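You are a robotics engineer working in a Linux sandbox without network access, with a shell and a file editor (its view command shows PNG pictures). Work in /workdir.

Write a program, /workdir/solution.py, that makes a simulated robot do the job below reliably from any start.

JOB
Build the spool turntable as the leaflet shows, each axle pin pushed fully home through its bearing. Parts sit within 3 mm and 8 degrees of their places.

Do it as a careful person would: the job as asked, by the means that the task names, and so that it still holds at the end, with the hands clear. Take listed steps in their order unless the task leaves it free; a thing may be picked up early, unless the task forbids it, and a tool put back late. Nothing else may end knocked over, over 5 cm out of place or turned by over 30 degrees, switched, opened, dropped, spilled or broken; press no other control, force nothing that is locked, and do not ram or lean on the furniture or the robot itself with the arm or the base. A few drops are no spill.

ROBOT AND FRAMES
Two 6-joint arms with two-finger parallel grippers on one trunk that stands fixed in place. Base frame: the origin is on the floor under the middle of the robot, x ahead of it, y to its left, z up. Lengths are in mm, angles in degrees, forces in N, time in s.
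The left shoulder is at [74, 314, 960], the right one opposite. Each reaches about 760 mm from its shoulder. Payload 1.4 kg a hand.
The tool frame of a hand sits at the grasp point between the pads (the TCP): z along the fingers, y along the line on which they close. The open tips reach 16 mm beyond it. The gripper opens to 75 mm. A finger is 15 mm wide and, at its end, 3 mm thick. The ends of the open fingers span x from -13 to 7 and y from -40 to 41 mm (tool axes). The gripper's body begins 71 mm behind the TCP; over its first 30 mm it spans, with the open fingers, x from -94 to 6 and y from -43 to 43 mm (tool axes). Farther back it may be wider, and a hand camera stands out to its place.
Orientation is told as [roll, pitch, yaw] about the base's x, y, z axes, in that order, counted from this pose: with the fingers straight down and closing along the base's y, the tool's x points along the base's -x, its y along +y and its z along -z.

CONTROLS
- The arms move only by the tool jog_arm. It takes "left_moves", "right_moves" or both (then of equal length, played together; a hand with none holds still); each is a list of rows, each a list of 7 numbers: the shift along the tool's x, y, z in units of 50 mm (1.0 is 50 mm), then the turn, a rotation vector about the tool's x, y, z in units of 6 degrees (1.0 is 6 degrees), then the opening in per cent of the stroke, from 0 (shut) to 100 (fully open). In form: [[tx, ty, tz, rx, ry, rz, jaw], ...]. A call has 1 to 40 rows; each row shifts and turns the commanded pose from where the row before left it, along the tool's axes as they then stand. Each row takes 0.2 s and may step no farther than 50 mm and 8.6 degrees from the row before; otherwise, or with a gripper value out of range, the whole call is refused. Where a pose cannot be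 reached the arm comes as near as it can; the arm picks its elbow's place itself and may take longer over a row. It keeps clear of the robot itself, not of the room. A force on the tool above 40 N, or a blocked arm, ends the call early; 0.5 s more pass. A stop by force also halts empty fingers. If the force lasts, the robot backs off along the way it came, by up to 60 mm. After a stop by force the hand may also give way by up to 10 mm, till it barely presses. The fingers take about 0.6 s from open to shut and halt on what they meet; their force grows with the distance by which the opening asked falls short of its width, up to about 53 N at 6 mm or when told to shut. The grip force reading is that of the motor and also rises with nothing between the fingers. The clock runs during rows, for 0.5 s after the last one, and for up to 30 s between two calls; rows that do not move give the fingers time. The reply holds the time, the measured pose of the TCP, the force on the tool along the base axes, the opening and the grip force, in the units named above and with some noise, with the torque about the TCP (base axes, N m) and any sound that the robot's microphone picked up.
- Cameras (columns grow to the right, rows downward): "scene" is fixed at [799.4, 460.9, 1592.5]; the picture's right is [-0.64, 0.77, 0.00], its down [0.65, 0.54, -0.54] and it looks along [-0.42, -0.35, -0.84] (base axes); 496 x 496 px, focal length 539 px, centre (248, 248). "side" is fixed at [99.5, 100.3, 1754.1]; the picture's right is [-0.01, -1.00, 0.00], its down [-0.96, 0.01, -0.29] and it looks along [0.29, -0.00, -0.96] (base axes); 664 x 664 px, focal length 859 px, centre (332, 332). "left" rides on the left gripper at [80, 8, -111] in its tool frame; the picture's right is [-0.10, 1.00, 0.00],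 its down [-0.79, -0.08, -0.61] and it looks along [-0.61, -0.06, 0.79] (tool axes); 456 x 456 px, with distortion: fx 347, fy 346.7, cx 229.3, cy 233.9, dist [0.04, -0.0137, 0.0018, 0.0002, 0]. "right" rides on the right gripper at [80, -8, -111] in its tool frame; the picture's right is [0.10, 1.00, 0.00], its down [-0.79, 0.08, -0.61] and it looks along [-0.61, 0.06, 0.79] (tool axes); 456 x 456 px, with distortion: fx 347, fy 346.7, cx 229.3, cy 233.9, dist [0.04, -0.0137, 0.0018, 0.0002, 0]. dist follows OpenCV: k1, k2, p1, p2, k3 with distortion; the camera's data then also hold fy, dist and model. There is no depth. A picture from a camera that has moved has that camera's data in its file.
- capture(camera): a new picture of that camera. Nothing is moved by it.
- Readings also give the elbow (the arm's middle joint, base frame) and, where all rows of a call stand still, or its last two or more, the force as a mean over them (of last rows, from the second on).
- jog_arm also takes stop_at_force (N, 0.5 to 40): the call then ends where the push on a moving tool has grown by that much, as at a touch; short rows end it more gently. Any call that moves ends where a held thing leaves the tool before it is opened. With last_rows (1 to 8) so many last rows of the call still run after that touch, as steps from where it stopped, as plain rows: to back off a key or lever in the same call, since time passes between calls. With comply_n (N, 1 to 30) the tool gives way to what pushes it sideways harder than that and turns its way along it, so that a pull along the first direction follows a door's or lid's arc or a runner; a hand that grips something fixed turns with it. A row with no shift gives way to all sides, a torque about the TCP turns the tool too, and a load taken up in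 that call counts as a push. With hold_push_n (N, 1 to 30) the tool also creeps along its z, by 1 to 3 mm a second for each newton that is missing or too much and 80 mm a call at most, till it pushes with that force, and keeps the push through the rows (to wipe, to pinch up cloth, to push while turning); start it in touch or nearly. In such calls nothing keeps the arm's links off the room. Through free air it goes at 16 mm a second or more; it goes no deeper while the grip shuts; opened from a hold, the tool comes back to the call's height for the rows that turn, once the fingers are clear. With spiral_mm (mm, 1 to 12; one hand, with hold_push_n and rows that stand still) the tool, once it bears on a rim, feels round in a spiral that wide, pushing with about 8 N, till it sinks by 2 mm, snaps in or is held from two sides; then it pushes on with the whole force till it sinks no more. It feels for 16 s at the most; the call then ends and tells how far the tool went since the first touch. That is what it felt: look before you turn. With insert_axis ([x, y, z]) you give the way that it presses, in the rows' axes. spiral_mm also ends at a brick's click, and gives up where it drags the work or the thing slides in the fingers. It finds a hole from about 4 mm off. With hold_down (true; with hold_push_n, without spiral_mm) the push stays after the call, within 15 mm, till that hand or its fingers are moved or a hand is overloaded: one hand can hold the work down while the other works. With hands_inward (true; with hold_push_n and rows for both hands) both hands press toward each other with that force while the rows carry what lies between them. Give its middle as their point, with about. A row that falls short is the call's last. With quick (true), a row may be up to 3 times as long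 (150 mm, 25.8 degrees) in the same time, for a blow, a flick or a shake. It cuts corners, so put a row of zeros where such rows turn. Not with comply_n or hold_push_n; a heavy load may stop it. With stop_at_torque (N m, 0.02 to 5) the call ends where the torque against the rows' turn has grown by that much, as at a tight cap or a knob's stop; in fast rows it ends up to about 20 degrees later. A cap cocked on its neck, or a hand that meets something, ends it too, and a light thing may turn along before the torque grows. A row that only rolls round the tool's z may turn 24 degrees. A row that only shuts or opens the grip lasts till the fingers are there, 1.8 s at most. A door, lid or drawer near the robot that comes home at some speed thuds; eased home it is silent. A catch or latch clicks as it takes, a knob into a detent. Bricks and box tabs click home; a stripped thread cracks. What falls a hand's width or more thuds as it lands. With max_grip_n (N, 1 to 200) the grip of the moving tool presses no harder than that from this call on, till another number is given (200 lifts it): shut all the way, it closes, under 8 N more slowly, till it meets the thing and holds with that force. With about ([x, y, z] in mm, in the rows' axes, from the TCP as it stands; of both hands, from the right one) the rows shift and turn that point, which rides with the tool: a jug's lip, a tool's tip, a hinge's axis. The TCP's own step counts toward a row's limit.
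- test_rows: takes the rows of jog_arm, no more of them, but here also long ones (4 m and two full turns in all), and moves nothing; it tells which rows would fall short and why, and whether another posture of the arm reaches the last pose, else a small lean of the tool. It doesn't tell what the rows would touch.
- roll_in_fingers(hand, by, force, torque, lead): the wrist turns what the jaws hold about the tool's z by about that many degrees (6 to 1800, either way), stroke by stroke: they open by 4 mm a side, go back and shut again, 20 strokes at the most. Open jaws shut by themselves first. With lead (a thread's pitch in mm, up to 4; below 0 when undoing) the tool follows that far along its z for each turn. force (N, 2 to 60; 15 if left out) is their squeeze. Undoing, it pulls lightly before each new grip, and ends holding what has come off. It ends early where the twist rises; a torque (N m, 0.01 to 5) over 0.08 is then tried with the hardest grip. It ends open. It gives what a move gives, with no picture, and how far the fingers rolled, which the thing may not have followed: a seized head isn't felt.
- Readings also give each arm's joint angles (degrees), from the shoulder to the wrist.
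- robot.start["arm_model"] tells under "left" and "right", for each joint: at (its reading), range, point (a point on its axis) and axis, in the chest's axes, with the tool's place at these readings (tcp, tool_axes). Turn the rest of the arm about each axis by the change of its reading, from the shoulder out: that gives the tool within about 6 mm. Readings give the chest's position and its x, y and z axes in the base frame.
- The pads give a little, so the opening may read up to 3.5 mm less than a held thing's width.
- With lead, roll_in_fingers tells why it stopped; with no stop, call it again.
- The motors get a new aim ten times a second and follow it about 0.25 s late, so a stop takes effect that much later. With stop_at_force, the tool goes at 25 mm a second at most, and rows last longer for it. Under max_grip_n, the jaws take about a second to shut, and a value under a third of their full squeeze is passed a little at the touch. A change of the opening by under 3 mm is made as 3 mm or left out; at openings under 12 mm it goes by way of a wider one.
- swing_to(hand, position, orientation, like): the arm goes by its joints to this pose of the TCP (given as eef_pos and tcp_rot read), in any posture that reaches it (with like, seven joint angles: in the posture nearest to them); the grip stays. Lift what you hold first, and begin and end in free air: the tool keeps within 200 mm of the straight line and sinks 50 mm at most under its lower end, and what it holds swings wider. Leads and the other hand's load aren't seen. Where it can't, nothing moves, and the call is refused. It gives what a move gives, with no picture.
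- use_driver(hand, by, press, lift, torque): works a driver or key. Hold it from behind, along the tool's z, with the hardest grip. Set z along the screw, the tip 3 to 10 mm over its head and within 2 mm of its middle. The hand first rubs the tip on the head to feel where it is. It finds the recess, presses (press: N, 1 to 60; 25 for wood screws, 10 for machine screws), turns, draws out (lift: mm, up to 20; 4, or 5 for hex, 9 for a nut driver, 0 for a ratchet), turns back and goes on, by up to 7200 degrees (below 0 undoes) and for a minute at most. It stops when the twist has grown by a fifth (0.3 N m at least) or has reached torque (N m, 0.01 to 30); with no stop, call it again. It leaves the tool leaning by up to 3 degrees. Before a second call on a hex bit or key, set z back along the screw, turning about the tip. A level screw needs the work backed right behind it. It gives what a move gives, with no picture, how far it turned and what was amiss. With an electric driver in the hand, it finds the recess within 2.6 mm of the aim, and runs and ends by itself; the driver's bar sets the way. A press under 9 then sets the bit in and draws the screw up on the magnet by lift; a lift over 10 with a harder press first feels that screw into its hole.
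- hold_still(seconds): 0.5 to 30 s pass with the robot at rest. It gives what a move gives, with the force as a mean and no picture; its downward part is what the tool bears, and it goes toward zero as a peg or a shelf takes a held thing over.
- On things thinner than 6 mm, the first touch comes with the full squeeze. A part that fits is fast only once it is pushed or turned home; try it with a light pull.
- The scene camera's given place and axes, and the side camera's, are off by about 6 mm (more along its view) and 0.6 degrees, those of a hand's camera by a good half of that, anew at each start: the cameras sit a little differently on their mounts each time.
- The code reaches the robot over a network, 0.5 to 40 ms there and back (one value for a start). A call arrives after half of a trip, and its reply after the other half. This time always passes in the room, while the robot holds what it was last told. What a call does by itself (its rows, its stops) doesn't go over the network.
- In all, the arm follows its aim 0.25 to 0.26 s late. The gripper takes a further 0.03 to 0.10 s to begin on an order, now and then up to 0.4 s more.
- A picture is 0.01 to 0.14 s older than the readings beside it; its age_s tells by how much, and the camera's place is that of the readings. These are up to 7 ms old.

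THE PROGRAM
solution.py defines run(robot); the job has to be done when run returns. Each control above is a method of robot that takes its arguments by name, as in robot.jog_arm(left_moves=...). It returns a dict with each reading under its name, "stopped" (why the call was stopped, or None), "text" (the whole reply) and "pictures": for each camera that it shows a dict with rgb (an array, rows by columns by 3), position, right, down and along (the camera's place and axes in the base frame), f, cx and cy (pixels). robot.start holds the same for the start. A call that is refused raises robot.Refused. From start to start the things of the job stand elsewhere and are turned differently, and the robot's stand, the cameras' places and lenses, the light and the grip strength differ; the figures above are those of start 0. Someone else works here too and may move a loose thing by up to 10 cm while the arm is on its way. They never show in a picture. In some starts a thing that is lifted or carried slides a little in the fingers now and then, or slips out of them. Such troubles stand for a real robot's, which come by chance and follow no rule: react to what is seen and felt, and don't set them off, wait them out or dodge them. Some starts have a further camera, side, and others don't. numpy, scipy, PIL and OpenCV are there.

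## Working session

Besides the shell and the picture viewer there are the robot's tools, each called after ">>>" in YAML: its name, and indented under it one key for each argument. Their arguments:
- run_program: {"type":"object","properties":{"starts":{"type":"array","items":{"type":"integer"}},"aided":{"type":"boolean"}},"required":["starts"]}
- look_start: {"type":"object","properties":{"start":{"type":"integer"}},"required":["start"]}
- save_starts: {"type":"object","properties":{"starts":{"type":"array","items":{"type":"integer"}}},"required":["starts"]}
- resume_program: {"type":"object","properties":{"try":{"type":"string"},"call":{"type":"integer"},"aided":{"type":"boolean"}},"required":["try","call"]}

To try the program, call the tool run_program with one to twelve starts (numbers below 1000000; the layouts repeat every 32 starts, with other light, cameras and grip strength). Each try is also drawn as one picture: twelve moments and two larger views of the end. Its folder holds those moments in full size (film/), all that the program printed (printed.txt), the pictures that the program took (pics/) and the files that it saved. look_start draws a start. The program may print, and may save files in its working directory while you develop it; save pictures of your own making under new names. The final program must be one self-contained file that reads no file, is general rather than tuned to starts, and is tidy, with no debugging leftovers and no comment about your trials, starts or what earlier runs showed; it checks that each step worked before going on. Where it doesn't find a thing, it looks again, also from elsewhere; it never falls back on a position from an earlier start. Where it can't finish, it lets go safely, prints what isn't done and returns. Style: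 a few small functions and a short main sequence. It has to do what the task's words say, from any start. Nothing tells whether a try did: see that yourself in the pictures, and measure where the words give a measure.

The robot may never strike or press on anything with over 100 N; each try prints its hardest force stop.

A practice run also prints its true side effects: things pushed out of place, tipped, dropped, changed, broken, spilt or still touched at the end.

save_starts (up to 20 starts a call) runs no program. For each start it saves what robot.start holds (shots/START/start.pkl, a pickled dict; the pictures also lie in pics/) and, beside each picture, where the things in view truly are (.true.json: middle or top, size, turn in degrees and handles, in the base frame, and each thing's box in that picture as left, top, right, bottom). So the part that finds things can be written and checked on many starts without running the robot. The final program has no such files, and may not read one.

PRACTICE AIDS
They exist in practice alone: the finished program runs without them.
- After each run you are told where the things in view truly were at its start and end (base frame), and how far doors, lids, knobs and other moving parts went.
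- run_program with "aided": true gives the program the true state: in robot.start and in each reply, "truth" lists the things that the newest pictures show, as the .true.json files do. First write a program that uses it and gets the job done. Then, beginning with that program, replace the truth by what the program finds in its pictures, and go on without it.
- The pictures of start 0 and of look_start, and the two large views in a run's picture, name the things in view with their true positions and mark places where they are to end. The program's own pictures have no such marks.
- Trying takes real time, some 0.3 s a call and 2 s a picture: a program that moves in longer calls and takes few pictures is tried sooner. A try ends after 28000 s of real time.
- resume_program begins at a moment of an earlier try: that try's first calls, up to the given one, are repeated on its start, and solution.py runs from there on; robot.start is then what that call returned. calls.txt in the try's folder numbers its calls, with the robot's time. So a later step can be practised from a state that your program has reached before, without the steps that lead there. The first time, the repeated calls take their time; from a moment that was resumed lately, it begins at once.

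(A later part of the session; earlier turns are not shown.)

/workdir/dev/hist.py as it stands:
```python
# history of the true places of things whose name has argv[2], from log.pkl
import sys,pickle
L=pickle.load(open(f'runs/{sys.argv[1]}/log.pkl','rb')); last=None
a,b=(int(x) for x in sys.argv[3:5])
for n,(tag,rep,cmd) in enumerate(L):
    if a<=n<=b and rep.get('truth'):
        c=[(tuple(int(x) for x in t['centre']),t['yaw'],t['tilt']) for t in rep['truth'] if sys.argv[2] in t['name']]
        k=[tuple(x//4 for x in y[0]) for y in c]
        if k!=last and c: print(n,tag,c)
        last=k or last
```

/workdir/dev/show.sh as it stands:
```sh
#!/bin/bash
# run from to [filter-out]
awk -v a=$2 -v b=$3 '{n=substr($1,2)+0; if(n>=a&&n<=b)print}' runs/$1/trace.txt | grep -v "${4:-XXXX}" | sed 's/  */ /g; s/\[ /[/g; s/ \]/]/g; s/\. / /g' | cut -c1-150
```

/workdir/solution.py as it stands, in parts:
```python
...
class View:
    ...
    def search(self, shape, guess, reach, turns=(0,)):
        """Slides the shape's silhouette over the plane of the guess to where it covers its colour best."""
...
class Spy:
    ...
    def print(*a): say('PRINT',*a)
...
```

```bash
cd /workdir && dev/show.sh 033_start3634 1 380 "nudge" | cut -c1-190 | head -150; python3 dev/hist.py 033_start3634 bearing 0 540 | cut -c1-260
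```

```text
[3] discover platter [471.6 -197.5 730 -0.9 -2 -0.3]
[3] discover base [411.2 25.2 729.4 0.7 -0.1 72.]
[6] discover base [451.7 17.2 743 -3.3 1.4 74.4]
[6] discover bearing stand [480.2 266.9 729.5 0.6 -0 -82.]
[6] discover pin board [349.9 238.7 729.9 -0.8 -0.3 -87.4]
[7] = shift_base ['left', array([0., 0., 0.]), np.float64(-50.0)]
[8] grip left 34 -> 33.7 0.1
[10] track base q0.72 [420.8 10.1 733.6 0.4 1.6 74.2] moved [-21.4 12.7 4.5 0.5 1.6 -0.3]
[12] track base q0.69 [419.8 13.8 733.4 0.2 0.1 74.3] moved [0.3 2.9 0.5 0.2 0.1 0.1]
[14] track base q0.70 [420.5 14.4 733.3 0.1 -0.1 74.4] moved [0.6 -0.4 -0.1 0.1 -0.1 0.]
[14] steered [0.6 -1.6 1.4 0.1 -0.3 -0.1] lean 15 j3 89
[15] grip left 0 -> 6.6 24.2
[17] grip left 34 -> 33.7 0.1
[19] track base q0.70 [415.6 17.1 733.8 0.8 0.8 24.5] moved [-1.8 -0.3 0.8 0.2 0.4 -0.1]
[20] = fetch ['left', 'upright bearing']
[21] grip left 25 -> 24.8 0.1
[23] track bearing stand q0.68 [489.4 259.4 732.8 2.3 1 -81.7] moved [8.8 10.9 5 2.3 1 0.3]
[25] track bearing stand q0.70 [484.3 254.7 732.7 -0 0.1 -81.9] moved [2.3 -1.9 0.7 -0 0.1 -0.1]
[28] track bearing stand q0.69 [484.3 254.5 732.7 0 -0.2 -81.9] moved [0 -0.1 -0 0 -0.2 -0.]
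[28] steered [0.6 -0.2 -0.1 0.2 -0.1 -0.] lean 15 j3 98
[29] grip left 0 -> 6.3 57.9
[31] INJECTED DROP of upright bearing at [485 230 829.]
[31] TROUBLE in fetch : injected drop
[31] PRINT Trying again: injected drop.
[32] grip left 0 -> 0.0 39.8
[32] = fetch ['left', 'upright bearing']
[32] = recover ['left', 'upright bearing']
[33] grip left 75 -> 74.6 0.2
[35] track base q0.73 [415.5 14.8 735 -1.2 3.1 23.8] moved [-2.4 -0.8 1.3 -1.1 3.1 -0.7]
[35] seen_in upright bearing None q0.33
[35] seen_in upright bearing None q0.21
[35] seen_in upright bearing None q0.31
[37] track bearing stand q0.64 [489.2 262.8 737.1 2.5 1.1 -82.7] moved [-7.4 6 4.3 2.5 1 -0.8]
[37] track pin board q0.19 [366.5 222.3 716.7 -0.1 0 -88.1] moved [18.3 12.1 -13.8 -0.1 0 -0.7]
[37] seen_in upright bearing None q0.20
[39] track bearing stand q0.65 [483 263.1 732.6 -1.4 1 -82.8] moved [-2.8 -2 -1.9 -1.4 1 -0.]
[39] track pin board q0.80 [357.8 233.4 732.1 1.9 0.4 -88.1] moved [6.8 3.9 1.7 1.9 0.3 -0.7]
[39] seen_in upright bearing None q0.12
[41] track bearing stand q0.69 [487 255.3 734 0.9 -1.4 -82.5] moved [6.5 0.6 -0.2 0.9 -1.4 0.3]
[41] track pin board q0.00 [354.5 232.7 735.4 0 0 -88.1] moved [0 -0 -0 -0 -0 0.]
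[41] seen_in upright bearing None q0.21
[43] track bearing stand q0.62 [480.3 259 733.3 -1.6 -0.1 -82.8] moved [-2.1 -4.6 -0.3 -1.6 -0.1 -0.3]
[43] track pin board q0.05 [354.7 233.7 735.2 -0 0 -88.3] moved [-1 0.2 -0.2 -0 0 -0.2]
[43] strays [485 230 730.] 0 [('flat', 0.73, 492.0, 254.0, 745.0, 90.0)]
[45] track bearing stand q0.65 [485.3 260 735.3 0.1 0.2 -82.7] moved [-0.1 2.3 0.3 0.1 0.2 0.]
[45] track pin board q0.00 [354.5 232.7 735.4 0 0 -88.1] moved [0 -0 -0 -0 -0 0.]
[45] strays [492 254 745.] 0 [('flat', 0.74, 493.0, 253.0, 745.0, 90.0)]
[45] truth [('skate ', [482.0, 324.0, 750.0], 14.0, 90), ('skate ', [484.0, 278.0, 750.0], 6.0, 90), ('skate ', [488.0, 252.0, 745.0], -86.0, 20), ('s
[45] stray_grip lean 44 head -270 w 22 False room 3.2
[46] grip left 32 -> 31.7 0.2
[48] follow flat bearing m0.59 [492.8 254.1 744.8 -1.9 25.3 89.9] moved [1.1 0.5 -0.1 -1.4 -2.2 -0.1]
[50] follow flat bearing m0.60 [496.5 251.2 734.3 -3.2 27.1 89.8] moved [1.8 -3.4 -10.8 -1.3 1.8 0.1]
[58] follow flat bearing m0.39 [498.1 250.6 732.9 -3.2 26.8 89.9] moved [0.1 -1.5 -1.7 -0.1 -0.4 0.1]
[66] follow flat bearing m0.48 [502.4 252.1 733.1 -5.5 25 89.8] moved [1.3 -4.3 0.7 -2.2 -1.7 -0.3]
[66] TROUBLE in steer : the left hand cannot reach [502 245 747.]
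[66] PRINT Trying again: the left hand cannot reach [502 245 747.].
[67] = fetch ['left', 'upright bearing']
[67] = recover ['left', 'upright bearing']
[68] grip left 75 -> 74.9 0.0
[71] track base q0.74 [415.8 17.4 734.8 -0 2.7 23.9] moved [-4 0.3 -0.6 -0 2.7 0.1]
[71] seen_in upright bearing None q0.34
[71] seen_in upright bearing None q0.22
[71] seen_in upright bearing None q0.33
[73] track bearing stand q0.64 [492.4 262.6 737.6 2.6 1 -82.7] moved [-2.1 7.7 2.4 2.6 1 0.]
[73] track pin board q0.18 [363.6 222.9 721.4 0 -0 -88.] moved [10.1 8.8 -14 0 -0 0.1]
[73] seen_in upright bearing None q0.19
[75] track bearing stand q0.65 [486.5 262.2 733.1 -1.4 0.9 -82.8] moved [-2.1 -1.5 -1.7 -1.4 0.9 -0.1]
[75] track pin board q0.66 [357 236.3 736.5 0.1 0.3 -88.1] moved [-3.5 2.6 1.1 0.1 0.3 -0.]
[75] seen_in upright bearing None q0.19
[77] track bearing stand q0.70 [493.9 255.5 735.8 2.7 -1.3 -82.5] moved [6.1 4 1.2 2.7 -1.3 0.3]
[77] track pin board q0.00 [356.7 235.8 737 0 0 -88.1] moved [0 0 0 0 -0 -0.]
[77] seen_in upright bearing None q0.22
[79] track bearing stand q0.64 [485 258.2 734 -1.6 -0.5 -82.9] moved [-1.7 -3.8 0.4 -1.6 -0.4 -0.4]
[79] track pin board q0.00 [356.7 235.8 737 0 0 -88.1] moved [0 -0 0 0 -0 -0.]
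[79] strays [498 241 730.] 0 [('flat', 0.75, 497.0, 253.0, 746.0, 90.0)]
[81] track bearing stand q0.65 [488.3 259.3 734.9 0 0.4 -82.8] moved [0.1 0.6 -0.4 0 0.4 0.1]
[81] track pin board q0.00 [356.7 235.8 737 0 0 -88.1] moved [0 -0 0 0 -0 -0.]
[81] strays [497 253 746.] 0 [('upri', 0.78, 500.0, 255.0, 748.0, -77.0)]
[81] truth [('skate ', [485.0, 324.0, 750.0], 4.0, 90), ('skate ', [488.0, 278.0, 750.0], 4.0, 90), ('skate ', [492.0, 252.0, 745.0], -84.0, 20), ('sk
[81] stray_grip lean 15 head -77 w 7 True room 6.6
[82] grip left 17 -> 17.2 0.1
[84] follow upright bearing m0.53 [493.3 252.7 753 0.9 0.1 -84.4] moved [0.7 -7.3 5.1 0.6 -0 -7.1]
[86] follow upright bearing m0.48 [490.9 253 749.3 0.4 0.1 -81.3] moved [-0.5 -2.4 -3.6 -0.5 0.1 3.1]
[88] follow upright bearing m0.46 [490.4 254 749.3 0.5 0.1 -82.2] moved [-1.1 -0.3 -0 0.1 0 -0.9]
[88] steered [0.6 -0.5 0.7 0.1 0.1 1.1] lean 15 j3 93
[89] grip left 0 -> 0.0 43.5
[90] grip left 23 -> 23.1 0.1
[90] TROUBLE in recover : the left hand missed its grip
[90] PRINT Trying again: the left hand missed its grip.
[91] = fetch ['left', 'upright bearing']
[91] = recover ['left', 'upright bearing']
[92] grip left 75 -> 74.9 0.1
[94] track base q0.74 [415.4 16.7 734.8 -0.2 2.6 23.9] moved [-5 -0.4 -1.4 -0.2 2.6 -0.]
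[94] seen_in upright bearing None q0.31
[94] seen_in upright bearing None q0.32
[94] seen_in upright bearing None q0.30
[96] track bearing stand q0.64 [493.6 262.3 736.8 2.7 1.2 -82.4] moved [-3 5.7 2 2.7 1.2 0.3]
[96] track pin board q0.11 [362.3 237.6 723 0 -0 -88.] moved [-1.7 5.6 -14 0 -0 0.1]
[96] seen_in upright bearing None q0.23
[98] track bearing stand q0.64 [487.4 263.3 732.9 -1.3 0.7 -82.5] moved [-3.8 -1.6 -1.4 -1.3 0.7 -0.]
[98] track pin board q0.68 [356.7 238.5 737.4 -0 0.1 -88.] moved [-2.8 0 0.4 -0 0.1 0.1]
[98] seen_in upright bearing None q0.17
[100] track bearing stand q0.70 [494.7 257.1 735.5 2.8 -1 -82.1] moved [5.9 4.2 1.2 2.8 -1 0.4]
[100] track pin board q0.00 [356.7 238.4 737.5 -0 0 -88.] moved [0 0 -0 -0 -0 0.]
[100] seen_in upright bearing None q0.18
[102] track bearing stand q0.64 [486.2 258.7 733.8 -1.5 -0.3 -82.6] moved [-1.1 -3.3 0.6 -1.5 -0.3 -0.6]
[102] track pin board q0.00 [356.7 238.4 737.5 -0 0 -88.] moved [0 0 -0 -0 -0 0.]
[102] strays [489 256 730.] 0 [('flat', 0.74, 500.0, 254.0, 745.0, 90.0)]
[104] track bearing stand q0.66 [489.1 259.4 735 -0 0.1 -82.5] moved [0.3 0.3 -0.3 -0 0.1 0.1]
[104] track pin board q0.00 [356.7 238.4 737.5 -0 0 -88.] moved [0 0 -0 -0 -0 0.]
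[104] strays [500 254 745.] 0 [('flat', 0.77, 498.0, 254.0, 746.0, 90.0)]
[104] truth [('skate ', [486.0, 324.0, 750.0], 20.0, 90), ('skate ', [488.0, 278.0, 750.0], 12.0, 90), ('skate ', [494.0, 252.0, 745.0], -82.0, 19), (
[104] stray_grip lean 44 head -270 w 22 False room 3.9
[105] grip left 32 -> 32.0 0.1
[107] follow flat bearing m0.63 [499.1 256.3 744.1 -2.6 25 89.8] moved [3.2 -0.9 -0.4 -1.9 -1.5 -0.3]
[109] follow flat bearing m0.51 [495.9 249.9 737.2 -5.3 22.4 89.9] moved [-2.8 3.6 -8.8 -2.7 -2.6 -0.1]
[109] TROUBLE in steer : the left hand cannot reach [495 243 751.]
[109] PRINT Trying again: the left hand cannot reach [495 243 751.].
[110] = fetch ['left', 'upright bearing']
[110] = recover ['left', 'upright bearing']
[111] grip left 75 -> 74.9 0.0
[113] track base q0.72 [416.1 16.8 735.1 -0.2 2.7 24.] moved [-4 -0.6 -0.8 -0.2 2.7 0.1]
[113] seen_in upright bearing None q0.32
[113] seen_in upright bearing None q0.24
[113] seen_in upright bearing None q0.33
[115] track bearing stand q0.64 [493.5 262.7 736.8 2.5 1.2 -82.4] moved [-3 4.7 1.8 2.5 1.2 0.1]
[115] track pin board q0.00 [356.7 238.4 737.5 -0 0 -88.] moved [0 0 -0 -0 -0 0.]
[115] seen_in upright bearing None q0.22
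[117] track bearing stand q0.66 [487.3 262.2 732.8 -1.2 0.8 -82.5] moved [-2.3 -2.1 -1.8 -1.2 0.8 -0.1]
[117] track pin board q0.62 [357 235.1 735.1 0.5 0.1 -88.] moved [3.3 0.1 -2.4 0.5 0.1 0.]
[117] seen_in upright bearing None q0.18
[119] track bearing stand q0.69 [493.7 256 735.2 2.3 -1.1 -82.2] moved [5.6 3.4 1.1 2.3 -1.1 0.4]
[119] track pin board q0.00 [356.2 234.8 736 0 0 -88.] moved [0 0 0 0 -0 -0.]
[119] seen_in upright bearing None q0.19
[121] track bearing stand q0.65 [485.9 258.1 734.4 -1.5 -0.2 -82.6] moved [-1.2 -3.4 1.1 -1.5 -0.2 -0.4]
[121] track pin board q0.00 [356.2 234.8 736 0 0 -88.] moved [0 0 0 0 -0 -0.]
[121] strays [499 249 730.] 0 [('flat', 0.75, 499.0, 253.0, 745.0, 90.0)]
[123] track bearing stand q0.66 [489.1 258.4 734.9 -0.1 0.2 -82.7] moved [0.5 0.6 -0.7 -0.1 0.2 -0.1]
[123] track pin board q0.00 [356.2 234.8 736 0 0 -88.] moved [0 0 0 0 -0 -0.]
[123] strays [499 253 745.] 0 [('flat', 0.77, 498.0, 252.0, 746.0, 90.0)]
[123] truth [('skate ', [486.0, 324.0, 750.0], 20.0, 90), ('skate ', [488.0, 278.0, 750.0], 12.0, 90), ('skate ', [494.0, 252.0, 745.0], -82.0, 19), (
[123] stray_grip lean 44 head -270 w 22 False room 4.1
[124] grip left 32 -> 32.0 0.1
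[126] follow flat bearing m0.63 [498.9 255.7 744.7 -1.9 23.8 89.7] moved [3.5 -1.3 -0 -1.4 -2.4 -0.2]
[128] follow flat bearing m0.45 [496.2 251.6 739.2 -5.2 20.3 89.9] moved [-1.5 2.9 -6.6 -3.4 -3.5 -0.]
[128] TROUBLE in steer : the left hand cannot reach [495 244 752.]
[128] PRINT Trying again: the left hand cannot reach [495 244 752.].
[129] = fetch ['left', 'upright bearing']
[129] = recover ['left', 'upright bearing']
[130] grip left 75 -> 74.9 0.1
0 start [((482, 324, 750), -142.0, 90), ((484, 279, 750), -143.0, 90), ((487, 233, 750), -143.0, 90), ((489, 189, 751), -87.0, 0), ((486, 257, 741), -87.0, 0)]
30 jog_arm [((482, 324, 750), 14.0, 90), ((484, 278, 750), 6.0, 90), ((488, 252, 745), -86.0, 20), ((489, 189, 751), -87.0, 0), ((486, 256, 741), -87.0, 0)]
59 jog_arm [((484, 325, 750), 8.0, 90), ((486, 279, 750), 4.0, 90), ((490, 252, 745), -86.0, 20), ((491, 189, 751), -87.0, 0), ((488, 257, 741), -87.0, 0)]
60 jog_arm [((484, 325, 750), 173.0, 90), ((487, 279, 750), 6.0, 90), ((490, 252, 745), -86.0, 20), ((492, 189, 751), -87.0, 0), ((488, 257, 741), -87.0, 0)]
64 jog_arm [((485, 325, 750), 10.0, 90), ((488, 279, 750), 5.0, 90), ((491, 252, 745), -86.0, 20), ((493, 189, 751), -87.0, 0), ((489, 257, 741), -87.0, 0)]
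67 jog_arm [((485, 324, 750), 4.0, 90), ((488, 278, 750), 4.0, 90), ((492, 252, 745), -84.0, 20), ((493, 189, 751), -87.0, 0), ((489, 256, 741), -87.0, 0)]
148 jog_arm [((486, 324, 750), 8.0, 90), ((488, 278, 750), 6.0, 90), ((493, 253, 741), -81.0, 0), ((493, 189, 751), -87.0, 0), ((490, 256, 741), -87.0, 0)]
158 jog_arm [((487, 324, 750), 3.0, 90), ((490, 278, 750), 3.0, 90), ((496, 253, 741), -81.0, 0), ((495, 189, 751), -87.0, 0), ((491, 257, 741), -87.0, 0)]
159 jog_arm [((488, 324, 750), 3.0, 90), ((490, 279, 750), 3.0, 90), ((496, 253, 741), -81.0, 0), ((495, 189, 751), -87.0, 0), ((492, 257, 741), -87.0, 0)]
161 jog_arm [((488, 325, 750), 3.0, 90), ((491, 279, 750), 3.0, 90), ((497, 253, 741), -81.0, 0), ((496, 189, 751), -87.0, 0), ((492, 257, 741), -87.0, 0)]
192 jog_arm [((486, 326, 750), -77.0, 89), ((489, 280, 750), -71.0, 89), ((497, 253, 742), -78.0, 0), ((492, 190, 751), -87.0, 0), ((490, 257, 741), -87.0, 0)]
193 jog_arm [((486, 325, 750), -67.0, 90), ((489, 279, 750), -68.0, 89), ((498, 253, 807), -78.0, 1), ((492, 189, 751), -87.0, 0), ((490, 257, 741), -87.0, 0)]
194 jog_arm [((486, 325, 750), -67.0, 90), ((489, 279, 750), -68.0, 89), ((385, -52, 804), 122.0, 69), ((492, 189, 751), -87.0, 0), ((490, 257, 741), -87.0, 0)]
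195 jog_arm [((486, 325, 750), -67.0, 90), ((489, 279, 750), -68.0, 89), ((370, -113, 805), 94.0, 81), ((492, 189, 751), -87.0, 0), ((490, 257, 741), -87.0, 0)]
196 jog_arm [((486, 325, 750), -67.0, 90), ((489, 279, 750), -68.0, 89), ((368, -114, 755), 95.0, 82), ((492, 189, 751), -87.0, 0), ((490, 257, 741), -87.0, 0)]
197 jog_arm [((486, 325, 750), -67.0, 90), ((489, 279, 750), -68.0, 89), ((370, -111, 742), 94.0, 82), ((492, 189, 751), -87.0, 0), ((490, 257, 741), -87.0, 0)]
198 jog_arm [((486, 325, 750), -67.0, 90), ((489, 279, 750), -68.0, 89), ((369, -113, 741), 103.0, 90), ((492, 189, 751), -87.0, 0), ((490, 257, 741), -87.0, 0)]
199 jog_arm [((486, 325, 750), -67.0, 90), ((489, 279, 750), -68.0, 89), ((366, -98, 741), 103.0, 90), ((492, 189, 751), -87.0, 0), ((490, 257, 741), -87.0, 0)]
262 jog_arm [((486, 325, 750), -67.0, 90), ((489, 279, 750), -68.0, 89), ((364, -96, 800), 104.0, 88), ((492, 189, 751), -87.0, 0), ((490, 257, 741), -87.0, 0)]
263 jog_arm [((486, 325, 750), -67.0, 90), ((489, 279, 750), -68.0, 89), ((377, 47, 838), 49.0, 93), ((492, 189, 751), -87.0, 0), ((490, 257, 741), -87.0, 0)]
265 jog_arm [((486, 325, 750), -67.0, 90), ((489, 279, 750), -68.0, 89), ((388, 51, 771), 49.0, 91), ((492, 189, 751), -87.0, 0), ((490, 257, 741), -87.0, 0)]
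267 jog_arm [((486, 325, 750), -67.0, 90), ((489, 279, 750), -68.0, 89), ((387, 50, 771), 50.0, 90), ((492, 189, 751), -87.0, 0), ((490, 257, 741), -87.0, 0)]
276 jog_arm [((486, 325, 750), -67.0, 90), ((489, 279, 750), -68.0, 89), ((385, 52, 765), 51.0, 89), ((492, 189, 751), -87.0, 0), ((490, 257, 741), -87.0, 0)]
278 jog_arm [((486, 325, 750), -67.0, 90), ((489, 279, 750), -68.0, 89), ((388, 52, 780), 50.0, 91), ((492, 189, 751), -87.0, 0), ((490, 257, 741), -87.0, 0)]
280 jog_arm [((486, 325, 750), -67.0, 90), ((489, 279, 750), -68.0, 89), ((387, 51, 768), 49.0, 91), ((492, 189, 751), -87.0, 0), ((490, 257, 741), -87.0, 0)]
283 jog_arm [((486, 325, 750), -67.0, 90), ((489, 279, 750), -68.0, 89), ((386, 52, 754), 50.0, 90), ((492, 189, 751), -87.0, 0), ((490, 257, 741), -87.0, 0)]
285 jog_arm [((486, 325, 750), -67.0, 90), ((489, 279, 750), -68.0, 89), ((387, 52, 747), 47.0, 91), ((492, 189, 751), -87.0, 0), ((490, 257, 741), -87.0, 0)]
296 jog_arm [((486, 325, 750), -72.0, 90), ((486, 279, 811), -18.0, 90), ((387, 52, 747), 47.0, 91), ((492, 189, 751), -87.0, 0), ((490, 257, 741), -87.0, 0)]
297 jog_arm [((486, 325, 750), -72.0, 90), ((467, 48, 827), 0.0, 92), ((387, 52, 747), 47.0, 91), ((492, 189, 751), -87.0, 0), ((490, 257, 741), -87.0, 0)]
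299 jog_arm [((486, 325, 750), -72.0, 90), ((467, 38, 777), -70.0, 90), ((387, 52, 747), 47.0, 91), ((492, 189, 751), -87.0, 0), ((490, 257, 741), -87.0, 0)]
301 jog_arm [((486, 325, 750), -72.0, 90), ((468, 35, 771), -69.0, 90), ((387, 52, 747), 47.0, 91), ((492, 189, 751), -87.0, 0), ((490, 257, 741), -87.0, 0)]
302 jog_arm [((486, 325, 750), -72.0, 90), ((462, 39, 767), -176.0, 89), ((387, 52, 747), 47.0, 91), ((492, 189, 751), -87.0, 0), ((490, 257, 741), -87.0, 0)]
303 jog_arm [((486, 325, 750), -72.0, 90), ((467, 37, 770), -69.0, 90), ((387, 52, 747), 47.0, 91), ((492, 189, 751), -87.0, 0), ((490, 257, 741), -87.0, 0)]
308 jog_arm [((486, 325, 750), -72.0, 90), ((466, 38, 756), -115.0, 90), ((387, 51, 747), 47.0, 91), ((492, 189, 751), -87.0, 0), ((490, 257, 741), -87.0, 0)]
310 jog_arm [((486, 325, 750), -72.0, 90), ((465, 37, 747), 110.0, 90), ((387, 51, 747), 50.0, 90), ((492, 189, 751), -87.0, 0), ((490, 257, 741), -87.0, 0)]
321 jog_arm [((398, 320, 741), -177.0, 90), ((465, 37, 747), 110.0, 90), ((387, 51, 747), 50.0, 90), ((492, 189, 751), -87.0, 0), ((489, 257, 741), -87.0, 0)]
322 jog_arm [((177, 20, 50), -124.0, 173), ((465, 37, 747), 110.0, 90), ((387, 51, 747), 50.0, 90), ((492, 189, 751), -87.0, 0), ((489, 257, 741), -87.0, 0)]
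421 jog_arm [((177, 20, 49), -124.0, 180), ((465, 37, 747), 110.0, 90), ((387, 51, 747), 50.0, 90), ((492, 189, 751), -87.0, 0)]
424 jog_arm [((177, 20, 49), -124.0, 180), ((465, 37, 747), 110.0, 90), ((387, 51, 747), 50.0, 90), ((492, 189, 751), -87.0, 0), ((489, 257, 741), -87.0, 0)]
494 jog_arm [((177, 20, 49), -124.0, 180), ((465, 37, 747), 110.0, 90), ((387, 51, 747), 50.0, 90), ((492, 189, 751), -87.0, 0)]
496 jog_arm [((177, 20, 49), -124.0, 180), ((465, 37, 747), 110.0, 90), ((387, 51, 747), 50.0, 90), ((492, 189, 751), -87.0, 0), ((489, 257, 741), -87.0, 0)]
```

View /workdir/runs/033_start3634/film.png

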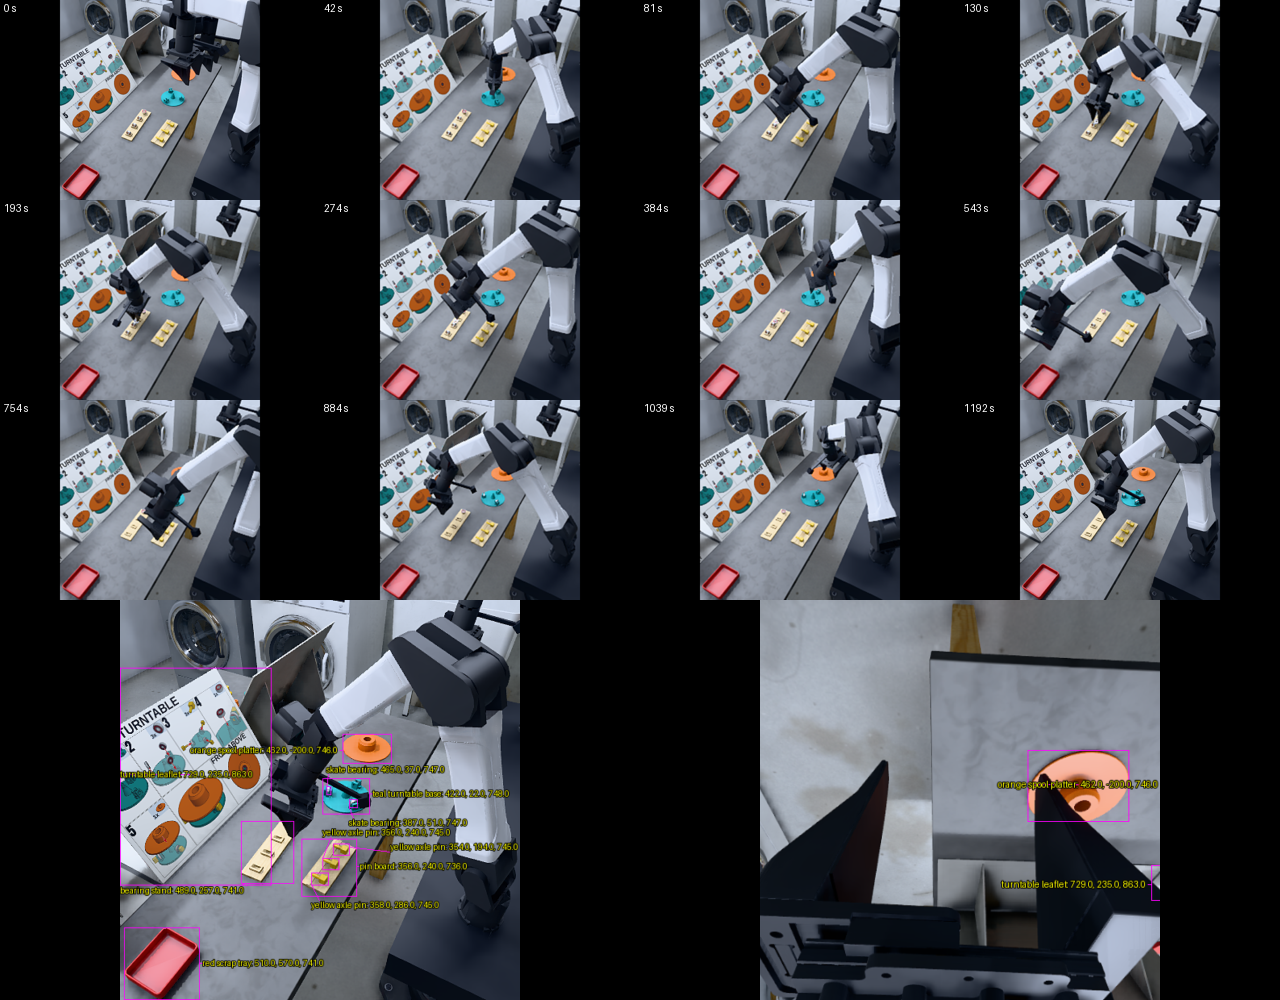

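```bash
cd /workdir && cat src/[a-g]_*.py > solution.py && python3 - <<'EOF'
import ast,re
s=open('solution.py').read()
t=ast.parse(s)
print('lines',s.count('\n'),'max len',max(len(l) for l in s.splitlines()))
names=set()
for n in ast.walk(t):
    if isinstance(n,(ast.FunctionDef,ast.ClassDef)): names.add(n.name)
    if isinstance(n,ast.Name) and isinstance(n.ctx,ast.Store): names.add(n.id)
    if isinstance(n,ast.arg): names.add(n.arg)
    if isinstance(n,ast.alias): names.add(n.asname or n.name)
print('used once:',[n for n in names if len(re.findall(r'\b'+re.escape(n)+r'\b',s))<2])
print([l for l in s.splitlines() if re.search(r'open\(|pickle|truth|print\(|start \d|run \d',l)])
EOF
cat dev/verify.py
```

```text
lines 1324 max len 120
used once: ['run']
['            print(f"Trying again: {trouble}.")', '            print("Not done:", ", ".join(list(STEPS)[done:]))']
# end state from the last truth of aided tries
import sys,glob,pickle,numpy as np
for d in sorted(glob.glob(f'runs/{sys.argv[1]}_start*')):
    L=pickle.load(open(d+'/log.pkl','rb')); T=L[-1][1].get('truth') or []
    g=lambda n:[t for t in T if n in t['name']]
    if not g('teal'): print(d,'no base in view'); continue
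    b=np.array(g('teal')[0]['centre']); r=lambda t:round(float(np.hypot(*(np.array(t['centre'])-b)[:2])),1)
    print(d[5:],'pins',[(r(t),int(t['centre'][2])) for t in g('axle')],'brg',[(r(t),int(t['centre'][2]),t['tilt']) for t in g('skate')],'plat',[(r(t),int(t['centre'][2]),t['tilt']) for t in g('platter')])
```

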